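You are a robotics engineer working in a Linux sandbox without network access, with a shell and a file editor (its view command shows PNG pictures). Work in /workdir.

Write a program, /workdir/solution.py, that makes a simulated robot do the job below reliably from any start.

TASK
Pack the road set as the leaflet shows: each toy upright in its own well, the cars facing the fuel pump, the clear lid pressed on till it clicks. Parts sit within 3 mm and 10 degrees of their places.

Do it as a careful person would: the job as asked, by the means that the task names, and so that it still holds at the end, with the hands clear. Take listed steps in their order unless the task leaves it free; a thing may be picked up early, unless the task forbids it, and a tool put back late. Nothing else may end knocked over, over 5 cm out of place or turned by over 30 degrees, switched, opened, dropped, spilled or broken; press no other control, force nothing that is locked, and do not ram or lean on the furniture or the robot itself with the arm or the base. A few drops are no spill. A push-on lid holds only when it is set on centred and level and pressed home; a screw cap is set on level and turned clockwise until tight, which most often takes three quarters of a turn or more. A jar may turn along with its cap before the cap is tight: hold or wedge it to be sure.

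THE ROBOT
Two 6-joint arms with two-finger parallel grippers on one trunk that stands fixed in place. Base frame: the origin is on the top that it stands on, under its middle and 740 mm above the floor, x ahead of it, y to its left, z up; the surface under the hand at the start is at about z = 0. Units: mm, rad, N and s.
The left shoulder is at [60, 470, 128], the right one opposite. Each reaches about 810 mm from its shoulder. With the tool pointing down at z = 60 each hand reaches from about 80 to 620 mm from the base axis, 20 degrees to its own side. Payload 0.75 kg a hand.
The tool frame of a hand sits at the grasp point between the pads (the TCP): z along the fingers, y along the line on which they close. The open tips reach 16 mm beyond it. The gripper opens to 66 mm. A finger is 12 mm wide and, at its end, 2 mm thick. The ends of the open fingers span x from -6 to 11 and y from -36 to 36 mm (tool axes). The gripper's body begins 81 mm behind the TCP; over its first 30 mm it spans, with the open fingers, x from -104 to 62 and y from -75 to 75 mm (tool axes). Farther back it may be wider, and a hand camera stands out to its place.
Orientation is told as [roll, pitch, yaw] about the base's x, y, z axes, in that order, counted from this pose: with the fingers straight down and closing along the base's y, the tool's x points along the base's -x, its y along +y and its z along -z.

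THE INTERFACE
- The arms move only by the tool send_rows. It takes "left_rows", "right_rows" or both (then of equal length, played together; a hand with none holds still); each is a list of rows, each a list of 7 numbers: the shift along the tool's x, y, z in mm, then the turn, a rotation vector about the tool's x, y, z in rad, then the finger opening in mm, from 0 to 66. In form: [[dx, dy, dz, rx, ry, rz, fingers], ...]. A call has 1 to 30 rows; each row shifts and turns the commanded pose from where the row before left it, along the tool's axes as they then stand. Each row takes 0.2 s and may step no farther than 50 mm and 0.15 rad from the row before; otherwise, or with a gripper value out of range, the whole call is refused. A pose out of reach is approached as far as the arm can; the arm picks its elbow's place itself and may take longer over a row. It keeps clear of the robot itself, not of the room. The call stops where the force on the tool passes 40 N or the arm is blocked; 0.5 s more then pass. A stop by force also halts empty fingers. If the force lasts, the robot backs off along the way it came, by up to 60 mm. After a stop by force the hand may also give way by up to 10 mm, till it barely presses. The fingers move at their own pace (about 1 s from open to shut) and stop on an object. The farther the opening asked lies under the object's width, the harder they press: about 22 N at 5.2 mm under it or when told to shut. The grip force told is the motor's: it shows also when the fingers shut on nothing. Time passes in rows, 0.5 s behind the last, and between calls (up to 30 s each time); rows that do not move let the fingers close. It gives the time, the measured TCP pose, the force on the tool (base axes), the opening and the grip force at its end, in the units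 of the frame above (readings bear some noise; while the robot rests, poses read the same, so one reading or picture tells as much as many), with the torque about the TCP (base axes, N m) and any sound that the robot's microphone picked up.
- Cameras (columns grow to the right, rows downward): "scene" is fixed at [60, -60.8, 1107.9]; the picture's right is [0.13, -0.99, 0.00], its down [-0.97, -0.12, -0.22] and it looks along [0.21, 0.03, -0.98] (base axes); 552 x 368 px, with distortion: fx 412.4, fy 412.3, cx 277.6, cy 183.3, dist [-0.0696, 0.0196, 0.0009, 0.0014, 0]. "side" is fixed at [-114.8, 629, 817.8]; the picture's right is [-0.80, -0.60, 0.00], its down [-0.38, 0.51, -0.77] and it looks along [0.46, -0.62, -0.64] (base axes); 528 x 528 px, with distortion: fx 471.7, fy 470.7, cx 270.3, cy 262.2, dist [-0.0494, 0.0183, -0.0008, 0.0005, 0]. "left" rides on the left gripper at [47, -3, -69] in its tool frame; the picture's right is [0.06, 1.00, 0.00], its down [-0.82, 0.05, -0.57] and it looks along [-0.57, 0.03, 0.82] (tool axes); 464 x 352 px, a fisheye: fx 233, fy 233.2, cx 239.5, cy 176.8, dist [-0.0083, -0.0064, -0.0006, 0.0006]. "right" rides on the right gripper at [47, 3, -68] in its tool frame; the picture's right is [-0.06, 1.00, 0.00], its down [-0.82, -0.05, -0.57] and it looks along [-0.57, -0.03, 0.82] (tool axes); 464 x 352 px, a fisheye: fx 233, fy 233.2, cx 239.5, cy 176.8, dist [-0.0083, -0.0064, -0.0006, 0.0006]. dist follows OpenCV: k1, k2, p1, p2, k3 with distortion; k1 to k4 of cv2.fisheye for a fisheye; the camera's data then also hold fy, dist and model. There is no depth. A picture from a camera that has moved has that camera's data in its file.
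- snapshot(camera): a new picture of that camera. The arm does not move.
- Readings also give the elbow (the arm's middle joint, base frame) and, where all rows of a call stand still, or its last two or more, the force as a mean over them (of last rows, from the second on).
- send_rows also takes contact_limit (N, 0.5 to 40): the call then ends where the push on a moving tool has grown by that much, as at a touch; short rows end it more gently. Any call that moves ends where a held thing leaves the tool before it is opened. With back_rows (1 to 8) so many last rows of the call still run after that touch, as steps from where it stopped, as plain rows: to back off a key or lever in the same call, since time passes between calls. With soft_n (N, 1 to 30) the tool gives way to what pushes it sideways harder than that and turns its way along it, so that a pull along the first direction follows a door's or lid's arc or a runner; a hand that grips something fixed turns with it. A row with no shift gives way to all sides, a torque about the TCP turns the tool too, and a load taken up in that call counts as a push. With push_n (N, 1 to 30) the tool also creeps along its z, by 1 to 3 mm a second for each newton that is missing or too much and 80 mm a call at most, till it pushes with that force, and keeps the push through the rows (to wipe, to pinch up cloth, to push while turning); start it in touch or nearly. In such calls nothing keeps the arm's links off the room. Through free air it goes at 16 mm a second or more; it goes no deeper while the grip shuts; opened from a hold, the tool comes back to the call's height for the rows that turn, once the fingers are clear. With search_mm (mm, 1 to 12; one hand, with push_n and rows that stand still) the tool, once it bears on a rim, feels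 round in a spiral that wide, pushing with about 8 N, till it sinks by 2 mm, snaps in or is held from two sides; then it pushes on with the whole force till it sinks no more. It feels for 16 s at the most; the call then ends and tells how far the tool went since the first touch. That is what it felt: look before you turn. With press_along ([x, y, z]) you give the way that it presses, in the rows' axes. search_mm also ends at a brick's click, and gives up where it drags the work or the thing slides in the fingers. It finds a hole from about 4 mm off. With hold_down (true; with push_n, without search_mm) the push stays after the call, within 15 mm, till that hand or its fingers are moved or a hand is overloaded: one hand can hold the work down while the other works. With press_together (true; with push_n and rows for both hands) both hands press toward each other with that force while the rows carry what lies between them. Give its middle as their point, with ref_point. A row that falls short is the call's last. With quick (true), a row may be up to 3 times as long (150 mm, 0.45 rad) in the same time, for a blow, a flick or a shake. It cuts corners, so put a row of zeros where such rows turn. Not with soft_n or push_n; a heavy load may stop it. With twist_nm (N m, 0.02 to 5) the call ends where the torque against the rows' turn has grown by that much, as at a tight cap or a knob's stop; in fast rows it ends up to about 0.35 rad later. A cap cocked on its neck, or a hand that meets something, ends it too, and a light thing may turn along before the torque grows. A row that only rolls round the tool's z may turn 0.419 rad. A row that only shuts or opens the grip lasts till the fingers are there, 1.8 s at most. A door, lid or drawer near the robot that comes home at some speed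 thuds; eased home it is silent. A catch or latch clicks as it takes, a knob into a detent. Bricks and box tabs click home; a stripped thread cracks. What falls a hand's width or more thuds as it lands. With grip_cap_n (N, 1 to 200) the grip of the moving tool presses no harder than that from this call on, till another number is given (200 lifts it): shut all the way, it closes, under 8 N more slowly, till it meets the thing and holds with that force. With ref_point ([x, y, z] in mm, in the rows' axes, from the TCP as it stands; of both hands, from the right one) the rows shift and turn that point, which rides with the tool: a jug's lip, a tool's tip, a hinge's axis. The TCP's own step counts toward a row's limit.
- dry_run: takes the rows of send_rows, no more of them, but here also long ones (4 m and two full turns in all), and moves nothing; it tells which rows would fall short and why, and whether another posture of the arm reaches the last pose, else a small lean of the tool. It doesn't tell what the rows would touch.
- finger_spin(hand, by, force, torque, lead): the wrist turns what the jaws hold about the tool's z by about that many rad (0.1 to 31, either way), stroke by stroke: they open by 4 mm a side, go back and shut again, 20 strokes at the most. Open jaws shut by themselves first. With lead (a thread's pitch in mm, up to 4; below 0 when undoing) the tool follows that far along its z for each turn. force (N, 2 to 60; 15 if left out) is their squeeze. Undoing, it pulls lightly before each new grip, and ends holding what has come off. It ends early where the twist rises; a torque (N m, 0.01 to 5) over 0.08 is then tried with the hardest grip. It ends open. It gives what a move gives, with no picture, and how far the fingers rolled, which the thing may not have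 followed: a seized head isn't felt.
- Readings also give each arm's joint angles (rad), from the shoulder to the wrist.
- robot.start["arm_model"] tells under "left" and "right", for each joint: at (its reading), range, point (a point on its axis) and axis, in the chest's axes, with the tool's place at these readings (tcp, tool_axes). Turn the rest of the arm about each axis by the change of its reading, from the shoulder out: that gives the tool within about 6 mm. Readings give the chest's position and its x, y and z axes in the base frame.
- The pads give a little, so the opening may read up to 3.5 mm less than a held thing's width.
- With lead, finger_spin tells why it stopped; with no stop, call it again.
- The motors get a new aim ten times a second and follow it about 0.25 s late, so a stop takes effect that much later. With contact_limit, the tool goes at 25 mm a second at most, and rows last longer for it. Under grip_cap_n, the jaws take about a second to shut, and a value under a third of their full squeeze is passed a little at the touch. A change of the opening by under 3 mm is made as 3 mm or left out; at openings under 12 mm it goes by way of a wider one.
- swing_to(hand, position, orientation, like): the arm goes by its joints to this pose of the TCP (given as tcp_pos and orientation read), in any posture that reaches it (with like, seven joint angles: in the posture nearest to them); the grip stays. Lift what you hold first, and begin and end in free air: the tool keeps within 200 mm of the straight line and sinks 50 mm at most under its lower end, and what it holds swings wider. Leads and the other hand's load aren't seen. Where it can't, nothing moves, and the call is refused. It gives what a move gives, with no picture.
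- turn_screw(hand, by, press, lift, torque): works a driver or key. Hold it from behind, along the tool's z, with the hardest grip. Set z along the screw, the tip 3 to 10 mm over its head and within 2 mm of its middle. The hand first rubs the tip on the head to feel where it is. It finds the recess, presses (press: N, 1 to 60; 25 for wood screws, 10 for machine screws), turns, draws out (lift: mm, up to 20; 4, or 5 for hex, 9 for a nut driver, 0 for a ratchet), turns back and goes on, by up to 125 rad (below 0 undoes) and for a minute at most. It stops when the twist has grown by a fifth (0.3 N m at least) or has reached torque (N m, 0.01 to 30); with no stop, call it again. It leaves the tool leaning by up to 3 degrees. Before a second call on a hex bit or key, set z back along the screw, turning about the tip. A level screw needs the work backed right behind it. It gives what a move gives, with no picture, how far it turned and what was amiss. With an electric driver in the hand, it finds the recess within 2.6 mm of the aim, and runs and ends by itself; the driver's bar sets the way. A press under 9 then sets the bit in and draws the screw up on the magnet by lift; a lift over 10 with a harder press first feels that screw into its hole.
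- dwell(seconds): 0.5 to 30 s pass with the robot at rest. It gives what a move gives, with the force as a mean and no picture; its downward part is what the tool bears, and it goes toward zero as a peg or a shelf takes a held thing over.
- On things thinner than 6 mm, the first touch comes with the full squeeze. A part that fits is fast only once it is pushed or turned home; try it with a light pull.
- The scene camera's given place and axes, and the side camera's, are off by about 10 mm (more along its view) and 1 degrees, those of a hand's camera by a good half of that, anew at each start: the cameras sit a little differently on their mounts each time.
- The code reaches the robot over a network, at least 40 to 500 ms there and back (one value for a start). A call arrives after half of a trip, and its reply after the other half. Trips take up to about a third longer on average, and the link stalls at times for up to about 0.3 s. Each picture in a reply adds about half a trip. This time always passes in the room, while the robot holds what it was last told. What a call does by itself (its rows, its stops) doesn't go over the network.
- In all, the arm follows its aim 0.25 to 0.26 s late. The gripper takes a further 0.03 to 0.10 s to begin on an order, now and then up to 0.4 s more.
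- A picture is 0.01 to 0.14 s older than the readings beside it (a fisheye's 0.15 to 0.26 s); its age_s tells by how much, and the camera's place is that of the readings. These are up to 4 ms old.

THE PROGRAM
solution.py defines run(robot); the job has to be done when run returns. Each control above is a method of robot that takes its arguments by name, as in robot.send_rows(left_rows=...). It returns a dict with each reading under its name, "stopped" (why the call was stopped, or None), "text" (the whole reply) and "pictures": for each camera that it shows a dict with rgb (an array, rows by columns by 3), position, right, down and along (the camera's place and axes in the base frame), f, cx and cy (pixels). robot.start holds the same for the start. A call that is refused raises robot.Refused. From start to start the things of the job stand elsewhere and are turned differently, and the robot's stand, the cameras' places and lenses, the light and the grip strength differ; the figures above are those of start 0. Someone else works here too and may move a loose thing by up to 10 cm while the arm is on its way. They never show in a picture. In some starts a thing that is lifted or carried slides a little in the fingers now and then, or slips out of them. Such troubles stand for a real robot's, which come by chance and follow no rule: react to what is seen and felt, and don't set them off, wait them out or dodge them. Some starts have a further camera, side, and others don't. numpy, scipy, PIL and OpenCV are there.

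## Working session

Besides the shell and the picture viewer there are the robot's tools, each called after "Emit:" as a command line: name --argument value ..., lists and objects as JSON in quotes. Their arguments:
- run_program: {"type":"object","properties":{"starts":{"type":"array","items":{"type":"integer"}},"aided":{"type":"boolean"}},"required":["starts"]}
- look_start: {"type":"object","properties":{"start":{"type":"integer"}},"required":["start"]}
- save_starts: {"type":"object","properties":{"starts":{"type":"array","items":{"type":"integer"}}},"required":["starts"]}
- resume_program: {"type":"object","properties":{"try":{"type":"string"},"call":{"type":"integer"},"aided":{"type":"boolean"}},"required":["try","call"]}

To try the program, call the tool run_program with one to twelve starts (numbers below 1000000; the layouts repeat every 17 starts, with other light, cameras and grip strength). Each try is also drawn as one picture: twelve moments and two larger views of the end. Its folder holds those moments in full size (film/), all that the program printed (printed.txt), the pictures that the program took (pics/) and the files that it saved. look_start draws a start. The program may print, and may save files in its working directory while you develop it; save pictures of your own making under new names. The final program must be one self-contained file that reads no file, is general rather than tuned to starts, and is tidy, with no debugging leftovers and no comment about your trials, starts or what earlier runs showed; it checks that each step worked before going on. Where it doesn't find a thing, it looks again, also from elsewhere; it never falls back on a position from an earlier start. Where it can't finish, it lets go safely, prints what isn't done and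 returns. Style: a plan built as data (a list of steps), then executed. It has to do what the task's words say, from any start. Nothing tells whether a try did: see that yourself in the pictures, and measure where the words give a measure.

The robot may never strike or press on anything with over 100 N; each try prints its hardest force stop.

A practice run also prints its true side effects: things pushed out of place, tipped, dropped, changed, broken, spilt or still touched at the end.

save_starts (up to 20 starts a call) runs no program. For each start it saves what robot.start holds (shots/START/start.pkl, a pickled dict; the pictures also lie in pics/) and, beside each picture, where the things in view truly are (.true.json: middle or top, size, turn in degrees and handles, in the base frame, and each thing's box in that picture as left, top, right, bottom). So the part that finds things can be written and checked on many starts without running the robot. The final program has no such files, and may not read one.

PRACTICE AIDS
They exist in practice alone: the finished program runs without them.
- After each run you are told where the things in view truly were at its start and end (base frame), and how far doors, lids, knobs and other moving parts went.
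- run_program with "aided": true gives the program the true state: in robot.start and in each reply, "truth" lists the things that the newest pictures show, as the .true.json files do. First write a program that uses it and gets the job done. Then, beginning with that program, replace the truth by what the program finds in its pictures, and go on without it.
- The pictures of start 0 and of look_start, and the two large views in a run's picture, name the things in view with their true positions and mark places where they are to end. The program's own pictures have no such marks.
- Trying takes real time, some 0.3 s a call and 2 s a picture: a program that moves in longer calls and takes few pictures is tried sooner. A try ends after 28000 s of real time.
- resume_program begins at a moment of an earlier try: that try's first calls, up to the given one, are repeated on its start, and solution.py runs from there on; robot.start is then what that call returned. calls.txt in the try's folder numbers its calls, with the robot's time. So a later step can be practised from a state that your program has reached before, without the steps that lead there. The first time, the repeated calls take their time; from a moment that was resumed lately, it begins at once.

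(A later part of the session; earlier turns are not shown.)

```bash
cd /workdir && ls && wc -l src/*.py
```

```text
an1.py
an10.py
an2.py
an3.py
an4.py
an5.py
an6.py
an7.py
an8.py
an9.py
b1.py
b10.py
b11.py
b12.py
b13.py
b2.py
b3.py
b4.py
b5.py
b6.py
b7.py
b8.py
b9.py
build.sh
c1.py
c10.py
c11.py
c12.py
c13.py
c2.py
c3.py
c4.py
c5.py
c6.py
c7.py
c8.py
c9.py
cal5.pkl
cal6.pkl
cam0.py
close.pkl
col.pkl
cross.pkl
d1.py
d2.py
d3.py
d4.py
d5.py
des.py
des2.py
dev.py
dims.pkl
e1.py
e2.py
e3.py
e4.py
e5.py
e6.py
e7.py
e8.py
e9.py
ed.py
fin.py
fing.pkl
h1.py
h2.py
h3.py
kin0.py
l0.py
l1.py
l2.py
l3.py
l3b.py
l4.py
l5.py
l6.py
l7.py
lib.py
lib_old.py
load.py
m1.py
mont.py
pics
plot.py
pm.py
poses0.pkl
rl.py
runs
shots
solution.py
src
src_v1
src_v2
start0
su.py
sv.py
t1.py
t2.py
tab.py
tr.py
tray0.py
v
w1.py
w2.py
w3.py
world18.pkl
world20.pkl
world21.pkl
world23.pkl
world25.pkl
world26.pkl
world31.pkl
world32.pkl
xlib.py
   110 src/10_geometry.py
   205 src/20_pictures.py
    47 src/22_colours.py
   176 src/25_shapes.py
   127 src/30_base.py
    97 src/35_toys.py
   190 src/40_arm.py
    50 src/45_calibration.py
   151 src/50_world.py
   193 src/55_search.py
   213 src/60_planner.py
   471 src/70_packer.py
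    47 src/90_main.py
  2077 total
```

```bash
cd /workdir && cat src/10_geometry.py src/20_pictures.py src/22_colours.py src/25_shapes.py
```

```text
import itertools
from dataclasses import dataclass, field
from functools import cache, cached_property

import cv2
import numpy as np
from scipy.cluster.vq import kmeans2
from scipy.optimize import least_squares
from scipy.spatial import ConvexHull
from scipy.spatial.distance import cdist
from scipy.spatial.transform import Rotation

# ---------------------------------------------------------------- geometry (mm, rad)

X, Y, Z = np.eye(3)
DEG = np.pi / 180


def unit(v):
    return v / (np.linalg.norm(v, axis=-1, keepdims=True) + 1e-12)


def wrap(angle):
    return (angle + np.pi) % (2 * np.pi) - np.pi


def frame(turn=(0, 0, 0), at=(0, 0, 0)):
    """A 4x4 pose from a rotation (vector or matrix) and a place."""
    turn = np.asarray(turn, float)
    pose = np.eye(4)
    pose[:3, :3] = turn if turn.ndim == 2 else cv2.Rodrigues(turn)[0]
    pose[:3, 3] = at
    return pose


def shift(*at):
    return frame(at=np.ravel(at))


def twist(v):
    return frame(v[3:6], v[:3])


def inv(pose):
    return frame(pose[:3, :3].T, -pose[:3, :3].T @ pose[:3, 3])


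def apply(pose, points):
    """Points moved by one pose, or by each of a stack of poses."""
    if pose.ndim == 2:
        return points @ pose[:3, :3].T + pose[:3, 3]
    return points @ pose[:, :3, :3].transpose(0, 2, 1) + pose[:, None, :3, 3]


def rotvec(pose):
    return Rotation.from_matrix(pose[..., :3, :3]).as_rotvec()


def difference(a, b):
    """The shift and the turn that lead from pose a to pose b, in a's axes."""
    step = inv(a) @ b
    return np.r_[step[:3, 3], rotvec(step)]


def turned(pose, turn, about):
    """The pose turned by a rotation vector about a point, both in the pose's parent frame."""
    return shift(about) @ frame(turn) @ shift(-np.asarray(about, float)) @ pose


def between(a, b, part):
    return a @ twist(difference(a, b) * part)


def heading(pose):
    return np.arctan2(pose[1, 0], pose[0, 0])


def axis_turns(axis, angles):
    """Rotation matrices about one coordinate axis, for an array of angles."""
    i, j = (axis + 1) % 3, (axis + 2) % 3
    out = np.zeros(np.shape(angles) + (3, 3))
    out[..., axis, axis] = 1
    out[..., i, i] = out[..., j, j] = np.cos(angles)
    out[..., j, i] = np.sin(angles)
    out[..., i, j] = -out[..., j, i]
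    return out


def frames(turns, places):
    out = np.zeros(turns.shape[:-2] + (4, 4))
    out[..., :3, :3], out[..., :3, 3], out[..., 3, 3] = turns, places, 1
    return out


TOOL_DOWN = frame(np.diag([-1.0, 1.0, -1.0]))


def tool_pose(at, yaw, reach_out=0.0, lean=0.0):
    """A tool pose whose camera looks toward yaw, its fingers raised that way by reach_out."""
    return frame(Z * yaw, at) @ frame(-Y * reach_out) @ frame(X * lean) @ TOOL_DOWN


class Trouble(Exception):
    """A step did not work out."""


class Stopped(Trouble):
    """The robot broke off a move."""


# ---------------------------------------------------------------- pictures

# Corners of a finger in the tool frame, y counted from half the opening.
TIP_NEAR, TIP_FAR, TIP_BACK = np.array([[8.52, 0.03, 16.05], [-1.35, -0.06, 16.0], [8.52, 1.71, 16.05]])
ROOT_FAR, ROOT_BACK = np.array([[-26.44, 7.0, -53.1], [18.92, 24.89, -36.1]])
FINGER_EDGES = [(TIP_NEAR, TIP_FAR, 6, 0.15, 0.85), (TIP_FAR, ROOT_FAR, 24, 0.03, 0.9),
                (ROOT_BACK, TIP_BACK, 24, 0.2, 0.97)]
FINGER_BLADE = np.array([TIP_NEAR, TIP_FAR, TIP_BACK, ROOT_FAR, ROOT_BACK,
                         [19, 5.3, -36], [-30, 8, -64], [-27, 27, -53]])
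FINGER_ROOT = np.array([[x, y, z] for x, z in [(18, -34), (26, -38), (30, -46), (26, -60), (-24, -60)]
                        for y in (7.5, 30)])
MIRROR = np.array([1, -1, 1])


def sample(image, pixels):
    """Image values at an array of sub-pixel places."""
    flat = pixels.reshape(-1, 2).astype(np.float32)
    padded = np.vstack([flat, np.zeros((-len(flat) % 1024, 2), np.float32)]).reshape(-1, 1024, 2)
    if not len(padded):
        return np.zeros(pixels.shape[:-1] + image.shape[2:], image.dtype)
    values = cv2.remap(image, padded, None, cv2.INTER_LINEAR, borderMode=cv2.BORDER_REPLICATE)
    return values.reshape(-1, *image.shape[2:])[:len(flat)].reshape(pixels.shape[:-1] + image.shape[2:])


class Picture:
    """One camera picture with its lens model, and the camera's pose as read and as corrected."""

    def __init__(self, data):
        self.rgb = np.asarray(data["rgb"], np.float32)
        self.grey = self.rgb.mean(2)
        self.size = np.array(self.grey.shape[::-1])
        self.focal = np.array([data["f"], data.get("fy", data["f"])], np.float32)
        self.centre = np.array([data["cx"], data["cy"]], np.float32)
        self.dist = np.r_[data.get("dist", []), np.zeros(5)].tolist()
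        self.fisheye = data.get("model") == "fisheye"
        u, _, v = np.linalg.svd(np.array([data["right"], data["down"], data["along"]]).T)
        self.pose = self.read = frame(u @ v, data["position"])
        self.arm = self.joints = self.opening = self.white = None
        self.clear = np.ones(self.grey.shape, np.float32)
        self.clear[:3] = self.clear[-3:] = self.clear[:, :3] = self.clear[:, -3:] = 0
        if self.fisheye:
            rows, cols = np.indices(self.grey.shape)
            self.clear[np.hypot(cols - self.centre[0], rows - self.centre[1]) > 1.03 * self.focal[0]] = 0

    @cached_property
    def warmth(self):
        return 100 * self.rgb[..., 0] / (self.rgb[..., 2] + 10)

    @cached_property
    def evidence(self):
        return colour_evidence(self.rgb, self.white)

    def evidence_at(self, pixels, colours):
        cols, rows = (np.clip(pixels[..., i] + 0.5, 0, self.size[i] - 1).astype(int) for i in (0, 1))
        return self.evidence[rows, cols, colours]

    def project(self, points):
        """Pixels of points given in the camera's frame."""
        d = self.dist
        if self.fisheye:
            radius = np.hypot(points[..., 0], points[..., 1]) + 1e-9
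            angle = np.minimum(np.arctan2(radius, points[..., 2]), 1.6)
            a2 = angle * angle
            scale = angle * (1 + a2 * (d[0] + a2 * (d[1] + a2 * (d[2] + a2 * d[3])))) / radius
            return points[..., :2] * scale[..., None] * self.focal + self.centre
        depth = np.maximum(points[..., 2], 1.0)
        x, y = points[..., 0] / depth, points[..., 1] / depth
        r2 = np.minimum(x * x + y * y, 2.0)
        scale = 1 + r2 * (d[0] + r2 * (d[1] + r2 * d[4]))
        bent = [x * scale + 2 * d[2] * x * y + d[3] * (r2 + 2 * x * x),
                y * scale + 2 * d[3] * x * y + d[2] * (r2 + 2 * y * y)]
        return np.stack(bent, -1) * self.focal + self.centre

    def pixels(self, points):
        """Pixels of points given in the base frame."""
        return self.project(apply(inv(self.pose), points))

    def rays(self, pixels):
        """Unit rays through pixels, in the camera's frame."""
        guess = (pixels - self.centre) / self.focal
        for _ in range(4):
            radius = np.linalg.norm(guess, axis=-1, keepdims=True) + 1e-9
            if self.fisheye:
                rays = np.concatenate([guess * np.sin(radius) / radius, np.cos(radius)], -1)
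            else:
                rays = unit(np.concatenate([guess, np.ones_like(radius)], -1))
            guess = guess + (pixels - self.project(rays)) / self.focal
        return rays

    def on_level(self, pixels, height):
        """Where the rays through pixels meet a level plane, in the base frame."""
        rays = self.rays(pixels) @ self.pose[:3, :3].T
        return self.pose[:3, 3] + rays * ((height - self.pose[2, 3]) / np.minimum(rays[..., 2:], -1e-3))

    def flatten(self, image, plane, half_size, cell):
        """The image laid onto a plane (posed in the camera's frame), rows along its y."""
        xs, ys = (np.arange(-half, half + 1e-6, cell) for half in half_size)
        grid = np.stack([*np.meshgrid(xs, ys), np.zeros((len(ys), len(xs)))], -1)
        pixels = self.project(apply(plane, grid)).astype(np.float32)
        return cv2.remap(image, pixels, None, cv2.INTER_LINEAR)

    def hull_mask(self, hulls, margin):
        """1 where none of the convex point sets (camera frame) shows, with a margin in pixels."""
        mask = np.ones(self.grey.shape, np.float32)
        for points in hulls:
            if points[:, 2].max() > 5:
                outline = cv2.convexHull(np.round(self.project(points)).astype(np.int32))
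                cv2.fillConvexPoly(mask, outline, 0)
        return cv2.erode(mask, np.ones((2 * margin + 1,) * 2))

    def hide_fingers(self, tool_in_camera, margin=2):
        hulls = [apply(tool_in_camera, (part + Y * self.opening / 2) * side)
                 for part in (FINGER_BLADE, FINGER_ROOT) for side in (1, MIRROR)]
        self.clear = self.clear * self.hull_mask(hulls, margin)

    def across(self, points, tangents):
        """Pixels of edge points (camera frame) and the edges' unit normals in the picture."""
        pixels = self.project(points)
        along = unit(self.project(points + 0.2 * tangents) - pixels)
        return pixels, np.c_[-along[:, 1], along[:, 0]]


def profiles(image, pixels, normals, reach):
    """Image values on short lines across edges, and the offsets at which they were taken."""
    offsets = np.arange(-reach - 1.5, reach + 1.6, 0.5)
    lines = pixels[:, None] + normals[:, None] * offsets[:, None]
    beside = np.c_[normals[:, 1], -normals[:, 0]][:, None] * 0.8
    return sample(image, np.array([lines - beside, lines, lines + beside])).mean(0), offsets


def peaks(slope, merit, offsets):
    """Per line, the sub-pixel place and the merit of the best local top of the slope."""
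    before, here, after = slope[:, :-2], slope[:, 1:-1], slope[:, 2:]
    merit = merit[:, 1:-1] * ((here >= before) & (here >= after))
    line, best = np.arange(len(slope)), merit.argmax(1)
    a, b, c = before[line, best], here[line, best], after[line, best]
    fine = np.clip((a - c) / (2 * (a - 2 * b + c) - 1e-6), -1, 1)
    return offsets[best + 1] + 0.75 + 0.5 * fine, merit[line, best]


def rising_edges(grey, pixels, normals, reach):
    """Offsets and strengths of the clearest dark-to-bright steps along the normals."""
    values, offsets = profiles(grey, pixels, normals, reach)
    slope = values[:, 3:] - values[:, :-3]
    return peaks(slope, slope, offsets)


@dataclass
class Matches:
    """Model points and the picture lines on which they were found."""
    picture: Picture
    to_camera: np.ndarray
    points: np.ndarray
    targets: np.ndarray
    normals: np.ndarray
    weights: np.ndarray

    def misses(self, pose):
        pixels = self.picture.project(apply(self.to_camera @ pose, self.points))
        return ((pixels - self.targets) * self.normals).sum(1)


def align(pose, matches, scale, prior=None):
    """Robust Gauss-Newton fit of a pose to edge matches; prior(pose) gives further residuals."""
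    weights = np.concatenate([m.weights for m in matches])
    steps = np.array([0.01] * 3 + [1e-4] * 3)
    nudges = [twist(row) for row in np.diag(steps)]

    def residuals(trial):
        return np.concatenate([m.misses(trial) for m in matches] + ([prior(trial)] if prior else []))

    for _ in range(3):
        now = residuals(pose)
        slopes = np.array([residuals(pose @ nudge) - now for nudge in nudges]).T / steps
        weight = np.ones(len(now))
        weight[:len(weights)] = weights / (1 + (now[:len(weights)] / scale) ** 2)
        normal = slopes.T @ (slopes * weight[:, None]) + np.diag([0.02] * 3 + [10.0] * 3)
        pose = pose @ twist(-np.linalg.solve(normal, slopes.T @ (weight * now)))
    return pose


def find_fingers(pictures, tool_in_camera):
    """The tool's pose in the camera's frame, from the open fingers' outline in several pictures."""
    picture = pictures[0]
    grey = np.percentile([p.grey for p in pictures], 70, axis=0).astype(np.float32)
    points = np.vstack([a + (b - a) * np.linspace(lo, hi, n)[:, None] for a, b, n, lo, hi in FINGER_EDGES])
    tangents = np.vstack([np.tile(unit(b - a), (n, 1)) for a, b, n, _, _ in FINGER_EDGES])
    points = points + Y * picture.opening / 2
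    points, tangents = np.vstack([points, points * MIRROR]), np.vstack([tangents, -tangents * MIRROR])
    tangents = tangents @ tool_in_camera[:3, :3].T
    _, normals = picture.across(apply(tool_in_camera, points), tangents)
    span = np.arange(-21, 21.1, 1.5)
    moves = np.array(list(itertools.product(span, span, span)))
    smooth = np.log(cv2.GaussianBlur(grey, (0, 0), 1.5) + 15)
    pixels = picture.project(apply(tool_in_camera, points[::2]) + moves[:, None])
    step = sample(smooth, pixels + 4 * normals[::2]) - sample(smooth, pixels - 4 * normals[::2])
    pose = shift(moves[np.minimum(step, 0.6).mean(1).argmax()]) @ tool_in_camera
    for reach in (7, 5, 3, 2, 2):
        pixels, normals = picture.across(apply(pose, points), tangents)
        offsets, strength = rising_edges(grey, pixels, normals, reach)
        found = Matches(picture, np.eye(4), points, pixels + normals * offsets[:, None], normals, 1.0 * (strength > 6))
        pose = align(pose, [found], reach / 5, lambda trial: difference(tool_in_camera, trial)[3:] * 60)
    return pose, np.mean((abs(found.misses(pose)) < 0.7) * found.weights)


# ---------------------------------------------------------------- colours

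# Each colour in full light relative to the base's white, its deepest shade, and how much it strays.
COLOURS = {
    "red": ((0.85, 0.23, 0.23), 0.22, 0.060), "orange": ((0.92, 0.38, 0.13), 0.22, 0.060),
    "yellow": ((1.00, 0.80, 0.17), 0.15, 0.075), "green": ((0.17, 0.64, 0.28), 0.25, 0.085),
    "teal": ((0.17, 0.55, 0.51), 0.25, 0.085), "blue": ((0.18, 0.39, 0.82), 0.22, 0.075),
    "white": ((1.05, 1.06, 1.07), 0.24, 0.025), "grey": ((0.55, 0.59, 0.64), 0.22, 0.030),
    "black": ((0.20, 0.21, 0.24), 0.10, 0.080), "mat": ((0.58, 0.68, 0.70), 0.30, 0.025),
    "wood": ((0.97, 0.84, 0.60), 0.22, 0.040),
}
COLOUR_NAMES = list(COLOURS)
MAT, WOOD, GREEN = (COLOUR_NAMES.index(name) for name in ("mat", "wood", "green"))
WOOD_GLOW = np.array([1.0, 0.88, 0.7])


def colour_evidence(rgb, white):
    """Per pixel and colour, from -1 to 1: how much better that colour explains it than any other."""
    shades = cv2.GaussianBlur(rgb / white.astype(np.float32), (0, 0), 0.7)
    squares, sums = (shades * shades).sum(2), shades.sum(2)

    def shaded(lit, deepest, brightest):
        lit = lit.astype(np.float32)
        along = shades @ lit
        shade = np.clip(along / (lit @ lit), deepest, brightest)
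        return squares - 2 * shade * along + shade * shade * (lit @ lit)

    def glaring(lit):
        lit = 0.9 * lit.astype(np.float32)
        glare = np.clip((sums - lit.sum()) / 3, 0, 0.7)
        return squares - 2 * shades @ lit + lit @ lit + glare * (3 * glare - 2 * sums + 2 * lit.sum())

    likely = np.zeros((len(COLOURS),) + squares.shape, np.float32)
    for layer, (name, (lit, deepest, stray)) in zip(likely, COLOURS.items()):
        lit = np.array(lit)
        looks = [(1, shaded(lit, deepest, 1.15))]
        if name not in ("mat", "wood"):
            looks += [(0.04 if name == "black" else 0.25, glaring(lit)), (0.6, shaded(lit * WOOD_GLOW, deepest, 0.6))]
        spread = 4 * (0.012 + stray * np.sqrt(squares / 2)) ** 2
        for odds, miss in looks:
            np.maximum(layer, odds / (1 + np.maximum(miss, 0) / spread) ** 3, out=layer)
    rival = np.maximum(likely[[MAT, WOOD]].max(0), 0.3 * likely.max(0)) + 0.01
    evidence = (likely - rival) / (likely + rival)
    evidence[MAT] = (likely[MAT] - likely[WOOD]) / (likely[MAT] + likely[WOOD] + 0.01)
    return np.ascontiguousarray(np.moveaxis(evidence, 0, 2))


# ---------------------------------------------------------------- shapes made of convex parts

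def box(length, width, low, high, x=0.0, y=0.0, bevel=0.0):
    corners = np.array(list(itertools.product((-1, 1), repeat=3)))
    half = np.array([length, width, high - low]) / 2
    return np.vstack([corners * (half - bevel * (1 - axis)) for axis in np.eye(3)]) + [x, y, (low + high) / 2]


def rounded_box(length, width, low, high, radius):
    half = np.array([length, width, high - low]) / 2
    corner = half - radius + radius * unit(np.array(list(itertools.product((0, 1), repeat=3)))[1:])
    return np.vstack([corner * signs for signs in itertools.product((-1, 1), repeat=3)]) + Z * (low + high) / 2


def lathe(*rings, sides=24):
    """A round part about z from (radius, height) pairs."""
    angles = np.arange(sides) * 2 * np.pi / sides
    return np.vstack([np.c_[r * np.cos(angles), r * np.sin(angles), np.full(sides, z)] for r, z in rings])


def prism(outline, width, y=0.0):
    """An (x, z) outline drawn out along y."""
    return np.array([[x, y + side * width / 2, z] for x, z in outline for side in (-1, 1)])


def disc(radius, width, z, x=0.0, sides=24):
    return prism(lathe((radius, 0), sides=sides)[:, :2] + [x, z], width)


def sphere_points(count):
    z = 1 - (2 * np.arange(count) + 1) / count
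    angles = np.arange(count) * np.pi * (3 - 5 ** 0.5)
    return np.c_[np.sqrt(1 - z * z) * np.cos(angles), np.sqrt(1 - z * z) * np.sin(angles), z]


VIEW_DIRECTIONS = sphere_points(150)


@dataclass
class View:
    """A picture, the mask of its usable pixels, and the height under which a thing is hidden in a well."""
    picture: Picture
    mask: np.ndarray
    lowest: float = -np.inf


class Shape:
    """Coloured convex parts, with sample points on their edges and on their outer surface."""

    def __init__(self, parts, spacing=1.5):
        self.parts = [points for _, points in parts]
        self.colours = np.array([COLOUR_NAMES.index(colour) for colour, _ in parts])
        self.colour = self.colours[0]
        self.hulls = [ConvexHull(points) for points in self.parts]
        planes = [np.unique(hull.equations.round(5), axis=0) for hull in self.hulls]
        self.planes = np.vstack(planes)
        self.firsts = np.cumsum([0] + [len(p) for p in planes[:-1]])
        corners = np.vstack(self.parts)
        self.corners = corners[ConvexHull(corners).vertices]
        self.centre = (corners.min(0) + corners.max(0)) / 2
        self.radius = np.linalg.norm(self.corners - self.centre, axis=1).max()
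        self.spacing = spacing

    def distances(self, points):
        """How far points lie outside each part, at least (negative inside)."""
        return np.maximum.reduceat(points @ self.planes[:, :3].T + self.planes[:, 3], self.firsts, axis=-1)

    def cast(self, origins, rays):
        """Distance along each ray to the first part it meets (inf for none), and that part's colour (-1)."""
        normals = self.planes[:, :3].T
        closing = rays @ normals + 1e-12
        travel = -(origins @ normals + self.planes[:, 3]) / closing
        enter = np.maximum.reduceat(np.where(closing < 0, travel, -np.inf), self.firsts, axis=1)
        leave = np.minimum.reduceat(np.where(closing > 0, travel, np.inf), self.firsts, axis=1)
        enter[(enter > leave) | (leave < 0)] = np.inf
        depth = enter.min(1)
        return depth, np.where(np.isinf(depth), -1, self.colours[enter.argmin(1)])

    @cached_property
    def edges(self):
        """Points on the parts' edges, the edges' directions, and the normals of the faces beside them."""
        found = []
        for hull in self.hulls:
            for face, corner in np.argwhere(hull.neighbors > np.arange(len(hull.neighbors))[:, None]):
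                normals = hull.equations[[face, hull.neighbors[face, corner]], :3]
                a, b = hull.points[np.delete(hull.simplices[face], corner)]
                count = int(round(np.linalg.norm(b - a) / self.spacing)) * (normals[0] @ normals[1] < 0.9999)
                found += [[a + (b - a) * (i + 0.5) / count, unit(b - a), *normals] for i in range(count)]
        found = np.array(found)
        return found[self.distances(found[:, 0]).min(1) > -0.01]

    def skin(self, spacing):
        """Points that cover the outer surface, its edges and corners first."""
        points = np.vstack([self.corners, self.edges[:, 0], self.surface[0]])
        kept, nearest = [0], np.full(len(points), np.inf)
        while True:
            nearest = np.minimum(nearest, np.linalg.norm(points - points[kept[-1]], axis=1))
            open_corners = nearest[:len(self.corners)] > spacing / 3
            if not open_corners.any() and nearest.max() < spacing:
                return points[kept]
            kept.append(nearest[:len(self.corners) if open_corners.any() else None].argmax())

    @cached_property
    def cover(self):
        return self.skin(self.radius / 6)

    @cached_property
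    def surface(self):
        """Evenly spread points, their colours, and the area each shows toward each view direction."""
        triangles = np.vstack([hull.points[hull.simplices] for hull in self.hulls])
        normals = np.vstack([hull.equations[:, :3] for hull in self.hulls])
        colours = np.repeat(self.colours, [len(hull.simplices) for hull in self.hulls])
        areas = np.linalg.norm(np.cross(triangles[:, 1] - triangles[:, 0], triangles[:, 2] - triangles[:, 0]), axis=1) / 2
        random = np.random.default_rng(0)
        chosen = random.choice(len(areas), 8000, p=areas / areas.sum())
        points = np.einsum("nk,nkj->nj", random.dirichlet(np.ones(3), len(chosen)), triangles[chosen])
        outside = self.distances(points + 0.005 * normals[chosen]).min(1) > 0
        points, chosen = points[outside], chosen[outside]
        apart = np.c_[points, 2 * normals[chosen], 3 * np.eye(len(COLOUR_NAMES))[colours[chosen]]]
        centres, cluster = kmeans2(apart, apart[:240], minit="matrix", iter=6)
        kept = np.argmin(cdist(centres, apart), axis=1)
        share = np.bincount(cluster, minlength=len(kept)) * areas.sum() / 8000
        points, normals = points[kept], normals[chosen[kept]]
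        shown = [np.isinf(self.cast(points + 0.05 * normals, np.tile(way, (len(kept), 1)))[0]) for way in VIEW_DIRECTIONS]
        return points, normals * share[:, None], colours[chosen[kept]], np.array(shown)

    def outline(self, eye):
        """The edge points that show from the eye (in the shape's frame): borders of colours and creases.

        Gives the points, their tangents, and the colours on their two sides (-1 is the background)."""
        points, tangents, first, second = self.edges.transpose(1, 0, 2)
        rays = points - eye
        aside = 0.05 * unit(np.cross(rays, tangents))
        (near, before), (far, after) = self.cast(eye, rays - aside), self.cast(eye, rays + aside)
        facing = np.maximum((unit(rays) * first).sum(1), (unit(rays) * second).sum(1))
        crease = (facing < -0.15) & ((first * second).sum(1) < 0.3) & (abs(first[:, 2] - second[:, 2]) > 0.7)
        active = ((before != after) | crease) & ((abs(np.minimum(near, far) - 1) < 0.01) | (np.minimum(before, after) < 0))
        return points[active], tangents[active], before[active], after[active]

    def match(self, view, pose, reach):
        """Find the outline in a view, up to reach pixels from where the pose puts it."""
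        picture, to_camera = view.picture, inv(view.picture.pose)
        seen = to_camera @ pose
        points, tangents, before, after = self.outline(inv(seen)[:3, 3])
        pixels, normals = picture.across(apply(seen, points), tangents @ seen[:3, :3].T)
        free = (sample(view.mask, pixels + normals) > 0.99) & (sample(view.mask, pixels - normals) > 0.99)
        free &= apply(pose, points)[:, 2] > view.lowest
        points, pixels, normals, before, after = points[free], pixels[free], normals[free], before[free], after[free]
        values, offsets = profiles(picture.rgb / picture.white.astype(np.float32), pixels, normals, reach)
        slope = np.linalg.norm(values[:, 3:] - values[:, :-3], axis=2)
        middles = offsets[:-3] + 0.75
        agreement = np.zeros(slope.shape)
        for colours, sign in ((before, -1.3), (after, 1.3)):
            inside, outside = (picture.evidence_at(pixels[:, None] + normals[:, None] * (middles + way)[:, None], colours[:, None])
                               for way in (sign, -sign))
            agreement += (inside - outside) * ((colours >= 0) & (before != after))[:, None]
        merit = np.sqrt(slope) * np.clip(0.4 + agreement, 0.03, 1.5) / (1 + (middles / reach) ** 2)
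        found, merit = peaks(slope, merit, offsets)
        return Matches(picture, to_camera, points, pixels + normals * found[:, None], normals, np.clip(merit * 5 - 0.2, 0, 1))

    def score(self, poses, views):
        """For a stack of poses: the area (mm2) whose colours the views confirm, and the area they show."""
        points, areas, colours, shown = self.surface
        confirmed, visible = np.zeros((2, len(poses)))
        for view in views:
            seen = inv(view.picture.pose) @ poses
            eye = -unit(np.einsum("nij,ni->nj", seen[:, :3, :3], seen[:, :3, 3]))
            pixels = view.picture.project(apply(seen.astype(np.float32), points.astype(np.float32)))
            weights = np.maximum(eye @ areas.T, 0) * shown[(eye @ VIEW_DIRECTIONS.T).argmax(1)] * sample(view.mask, pixels)
            if view.lowest > -np.inf:
                weights *= apply(poses, points)[..., 2] > view.lowest
            confirmed += (weights * view.picture.evidence_at(pixels, colours)).sum(1)
            visible += weights.sum(1)
        return confirmed, visible
```

```bash
cd /workdir && cat src/30_base.py src/35_toys.py
```

```text
# ---------------------------------------------------------------- the base and its wells

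MAT_TOP = 9.0
BASE_TOP = 25.6
BASE_HALF = np.array([145.0, 90.0])
WELL_DEPTH = 12.0
WALL_TOP = 5.4


@dataclass(eq=False)
class Well:
    """A well in the base's frame (x toward the pump, y toward the cones); no width means round."""
    toy: str
    x: float
    y: float
    length: float
    width: float = 0.0

    @property
    def seat(self):
        """The pose of the packed toy in the base's frame."""
        return shift(self.x, self.y, -WELL_DEPTH)

    def outline(self):
        """Points on the rim, and the directions that lead out of the well there."""
        if not self.width:
            angles = np.arange(0, 2 * np.pi, 5 / self.length)
            out = np.c_[np.cos(angles), np.sin(angles), 0 * angles]
            return [self.x, self.y, 0] + out * self.length / 2, out
        points, out = [], []
        for normal, depth, side in [(X, self.length, self.width), (-X, self.length, self.width),
                                    (Y, self.width, self.length), (-Y, self.width, self.length)]:
            for along in np.linspace(2 - side / 2, side / 2 - 2, int(side / 2.5)):
                points.append([self.x, self.y, 0] + normal * depth / 2 + np.cross(Z, normal) * along)
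                out.append(normal)
        return np.array(points), np.array(out)


# The leaflet's steps, in their order.
LEAFLET = [
    [Well("cone", x, 54, 27.4, 27.4) for x in (-110, -66, 66, 110)],
    [Well("stop sign", -22, 54, 24.3), Well("arrow sign", 22, 54, 24.3)],
    [Well("barrier", -98, 0, 53.5, 19.5), Well("barrier", 98, 0, 53.5, 19.5), Well("traffic light", 0, 0, 22.4, 22.4)],
    [Well("drum", -44, 0, 27.3), Well("drum", 44, 0, 27.3)],
    [Well("red car", -98, -54, 59.6, 27.3), Well("blue car", -26, -54, 59.6, 27.3),
     Well("green car", 46, -54, 59.6, 27.3), Well("fuel pump", 110, -54, 25.5, 19.4)],
]
WELLS = [well for step in LEAFLET for well in step]
RIM_POINTS, RIM_OUT = (np.vstack(part) for part in zip(*(well.outline() for well in WELLS)))
BORDER_POINTS, BORDER_OUT = (part[::2] for part in Well("", 0, 0, 274.2, 164.2).outline())
FEWEST_POINTS = 30


def fit_base(picture, pose, reaches, mask=None, prior=None):
    """Refine the base's pose in the camera's frame on the wells' rims and on the border of its white top.

    Gives the pose, the number of points that fit, and the number of those in view."""
    clear = picture.clear if mask is None else picture.clear * mask
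    behind_wall = ((inv(pose)[:3, 3] - BORDER_POINTS) * BORDER_OUT).sum(1, keepdims=True) > 0
    outlines = [(picture.grey, RIM_POINTS, RIM_OUT, 1), (picture.warmth, BORDER_POINTS + Z * WALL_TOP * behind_wall, -BORDER_OUT, 0.4)]
    for reach in reaches:
        matches = []
        for image, points, to_white, weight in outlines:
            pixels, normals = picture.across(apply(pose, points), np.cross(Z, to_white) @ pose[:3, :3].T)
            seen = (sample(clear, pixels + 2 * normals) > 0.99) & (sample(clear, pixels - 2 * normals) > 0.99)
            pixels, normals = pixels[seen], normals[seen]
            offsets, strength = rising_edges(image, pixels, normals, reach)
            matches.append(Matches(picture, np.eye(4), points[seen], pixels + normals * offsets[:, None], normals,
                                   weight * np.clip((strength - 4) / 12, 0, 1)))
        in_view = sum(len(found.points) for found in matches)
        if in_view < FEWEST_POINTS:
            return pose, 0, in_view
        pose = align(pose, matches, max(reach / 5, 0.3), prior)
    good = np.concatenate([(abs(found.misses(pose)) < slack) & (found.weights > 0.1) for found, slack in zip(matches, (0.5, 1))])
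    return pose, int(good.sum()), in_view


def base_pattern(cell):
    """The base's top as a band-passed picture: white with dark wells."""
    xs, ys = (np.arange(-half, half + 1e-6, cell) for half in BASE_HALF - 5)
    x, y = np.meshgrid(xs, ys)
    top = np.ones(x.shape, np.float32)
    for well in WELLS:
        if well.width:
            top[(abs(x - well.x) < well.length / 2) & (abs(y - well.y) < well.width / 2)] = 0
        else:
            top[np.hypot(x - well.x, y - well.y) < well.length / 2] = 0
    return cv2.GaussianBlur(top, (0, 0), 1) - cv2.GaussianBlur(top, (0, 0), 10 / cell)


def search_base(picture, guess, span, turns, heights=(0,), mask=None):
    """Look for the base around a guessed pose (camera frame); gives what fit_base gives."""
    cell = 2.5
    pattern = base_pattern(cell)
    clear = picture.clear if mask is None else picture.clear * mask
    layers = np.dstack([np.log(cv2.GaussianBlur(picture.rgb.min(2), (0, 0), 0.7) + 15) * clear, clear])
    candidates = []
    for turn, height in itertools.product(turns, heights):
        plane = guess @ frame(Z * turn, Z * height)
        flat = picture.flatten(layers, plane, BASE_HALF - 5 + span, cell)
        mean = cv2.GaussianBlur(flat, (0, 0), 10 / cell)
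        detail = np.clip(flat[..., 0] - flat[..., 1] * mean[..., 0] / (mean[..., 1] + 1e-3), -0.5, 0.5)
        match = cv2.matchTemplate(detail, pattern, cv2.TM_CCORR)
        row, col = np.unravel_index(match.argmax(), match.shape)
        candidates.append((match.max(), plane @ shift(col * cell - span, row * cell - span, 0)))
    candidates.sort(key=lambda c: -c[0])
    coarse = 6 / np.linalg.norm(candidates[0][1][:3, 3]) * picture.focal[0]
    reaches = np.maximum(np.round(coarse * np.array([1, 0.8, 0.6, 0.4, 0.3, 0.2, 0.1])), 2)
    return max((fit_base(picture, pose, reaches, mask) for _, pose in candidates[:4]), key=lambda fit: fit[1])


def level_base(pose):
    """The pose with its known height and no tilt."""
    return frame(Z * heading(pose), [pose[0, 3], pose[1, 3], BASE_TOP])


def base_white(sightings):
    """A camera's colour for the base's white top in full light, from (picture, base in camera) pairs."""
    spots = np.array([[x, y, 0] for x in range(-130, 131, 5) for y in (-26, 26)])
    colours = []
    for picture, seen in sightings:
        pixels = picture.project(apply(seen, spots))
        colours.append(sample(cv2.blur(picture.rgb, (3, 3)), pixels[sample(picture.clear, pixels) > 0.99]))
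    colours = np.vstack(colours)
    return np.median(colours[colours.sum(1) >= np.percentile(colours.sum(1), 75)], axis=0)


# ---------------------------------------------------------------- the toys

PRINT = 0.04


class Kind(Shape):
    """A kind of toy, standing on its origin.

    turns: how many turns about its upright axis leave it looking the same. downs: the ways in which it can lie.
    pinches: (point, closing axis, width, demerit) for the fingertips."""

    def __init__(self, colour, parts, turns, downs, pinches):
        super().__init__(parts)
        self.colour, self.turns, self.pinches = COLOUR_NAMES.index(colour), turns, pinches
        self.height = self.corners[:, 2].max()
        self.alike = np.array([frame(Z * 2 * np.pi * i / turns) for i in range(turns)])
        self.rests = []
        for down in [-Z, *downs]:
            pose = frame(Rotation.align_vectors([-Z], [down])[0].as_matrix())
            x, y, _ = apply(pose, self.centre)
            self.rests.append(shift(-x, -y, -apply(pose, self.corners)[:, 2].min()) @ pose)


def cone():
    rings = [(10.3 - 0.15 * (z - 4), z) for z in (4, 19.3, 29, 44)]
    parts = [("orange", box(26, 26, 0, 4))]
    parts += [(colour, lathe(*rings[i:i + 2])) for i, colour in enumerate(("orange", "white", "orange"))]
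    axes = [frame(Z * turn * DEG)[:3, 1] for turn in (0, 30, 60)]
    return Kind("orange", parts, 4, [X + 0.218 * Z], [(Z * 24, axis, 14.6, 0.2 * (i > 0)) for i, axis in enumerate(axes)])


def drum():
    parts = [("yellow", lathe((12.8, 0), (12.8, 38)))]
    parts += [("black", lathe((12.82, z - 0.8), (12.82, z + 0.8))) for z in (12.4, 25.6)]
    return Kind("yellow", parts, 12, [X], [(Z * 24, Y, 25.6, 0)])


def sign(colour, *marks):
    parts = [("grey", lathe((11.5, 0), (11.5, 5.5))), ("grey", lathe((3, 5), (3, 31), sides=12)), (colour, disc(12.5, 6.7, 42.5))]
    parts += [("white", prism(np.array(mark) + [0, 42.5], 6.7 + PRINT)) for mark in marks]
    return Kind(colour, parts, 2, [Y + 0.164 * Z], [(Z * 39, Y, 6.7, 0), (Z * 42.5, X, 25, 1.5), (Z * 22, X, 6, 2)])


def barrier():
    parts = [("white", box(52, 18, 0, 5.7)), ("white", box(52, 8, 22.7, 38))]
    parts += [("white", box(6, 7, 5, 23, x)) for x in (-18, 18)]
    for x in (-25.6, -8.1, 9.4):
        stripe = prism([(x, 23), (x + 9, 23), (x + 16.5, 37.7), (x + 7.5, 37.7)], 0.4 + PRINT, -3.8)
        parts += [("red", stripe), ("red", stripe * [-1, -1, 1])]
    return Kind("white", parts, 2, [Y + 0.155 * Z], [(Z * 28, Y, 8, 0), (Z * 29, X, 52, 1.5)])


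def traffic_light():
    parts = [("black", box(21, 21, 0, 6)), ("grey", lathe((3.5, 5), (3.5, 28), sides=12)), ("black", box(15, 15, 27, 59))]
    for colour, z in (("green", 32.9), ("yellow", 43), ("red", 53.1)):
        lamp = disc(4.7, 15 + PRINT, z, sides=12)
        parts += [(colour, lamp), (colour, lamp[:, [1, 0, 2]])]
    return Kind("black", parts, 4, [X + 0.057 * Z], [(Z * 41, Y, 15, 0)])


def fuel_pump():
    parts = [("black", box(24, 18, 0, 6)), ("teal", box(20, 13.8, 5, 45.7, bevel=1)),
             ("white", lathe((3.1, 45.7), (5.5, 50.3), (3.1, 55), sides=12)), ("white", box(14.5, 13.8 + PRINT, 30.8, 42.4)),
             ("black", box(10.4, 13.8 + 2 * PRINT, 34.5, 38.8)), ("white", box(18, 13.8 + PRINT, 18.4, 23.3))]
    return Kind("teal", parts, 2, [X + 0.052 * Z, Y + 0.054 * Z], [(Z * 32, Y, 13.8, 0), (Z * 32, X, 20, 0.4)])


def car(colour):
    parts = [(colour, box(58, 24, 3.6, 17, bevel=1.8)), (colour, box(29, 22, 28.3, 29, -9.6)),
             ("black", prism([(-25.8, 16.5), (11.7, 16.5), (4.7, 28.5), (-23.9, 28.5)], 21.2))]
    for x in (-18.5, 18.5):
        parts += [("black", disc(6, 26, 6, x, 16)), ("grey", disc(3.2, 26 + PRINT, 6, x, 8))]
    return Kind(colour, parts, 1, [Y, -Y, Z], [(np.array([-4, 0, 20]), Y, 21.2, 0), (Z * 11, Y, 24, 1), (Z * 11, X, 58, 2)])


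KINDS = {
    "red car": car("red"), "blue car": car("blue"), "green car": car("green"), "drum": drum(), "cone": cone(),
    "fuel pump": fuel_pump(),
    "stop sign": sign("red", [(-8.1, -2.6), (8.1, -2.6), (8.1, 2.6), (-8.1, 2.6)]),
    "arrow sign": sign("blue", [(-1.9, -8.6), (1.9, -8.6), (1.9, 0), (-1.9, 0)], [(-6.6, 0), (6.6, 0), (0, 8.6)]),
    "barrier": barrier(), "traffic light": traffic_light(),
}


@dataclass(eq=False)
class Thing:
    """Something whose pose is known; a toy that has been packed also knows its well."""
    name: str
    shape: Shape
    pose: np.ndarray
    well: Well = None

    @property
    def centre(self):
        return apply(self.pose, self.shape.centre)
```

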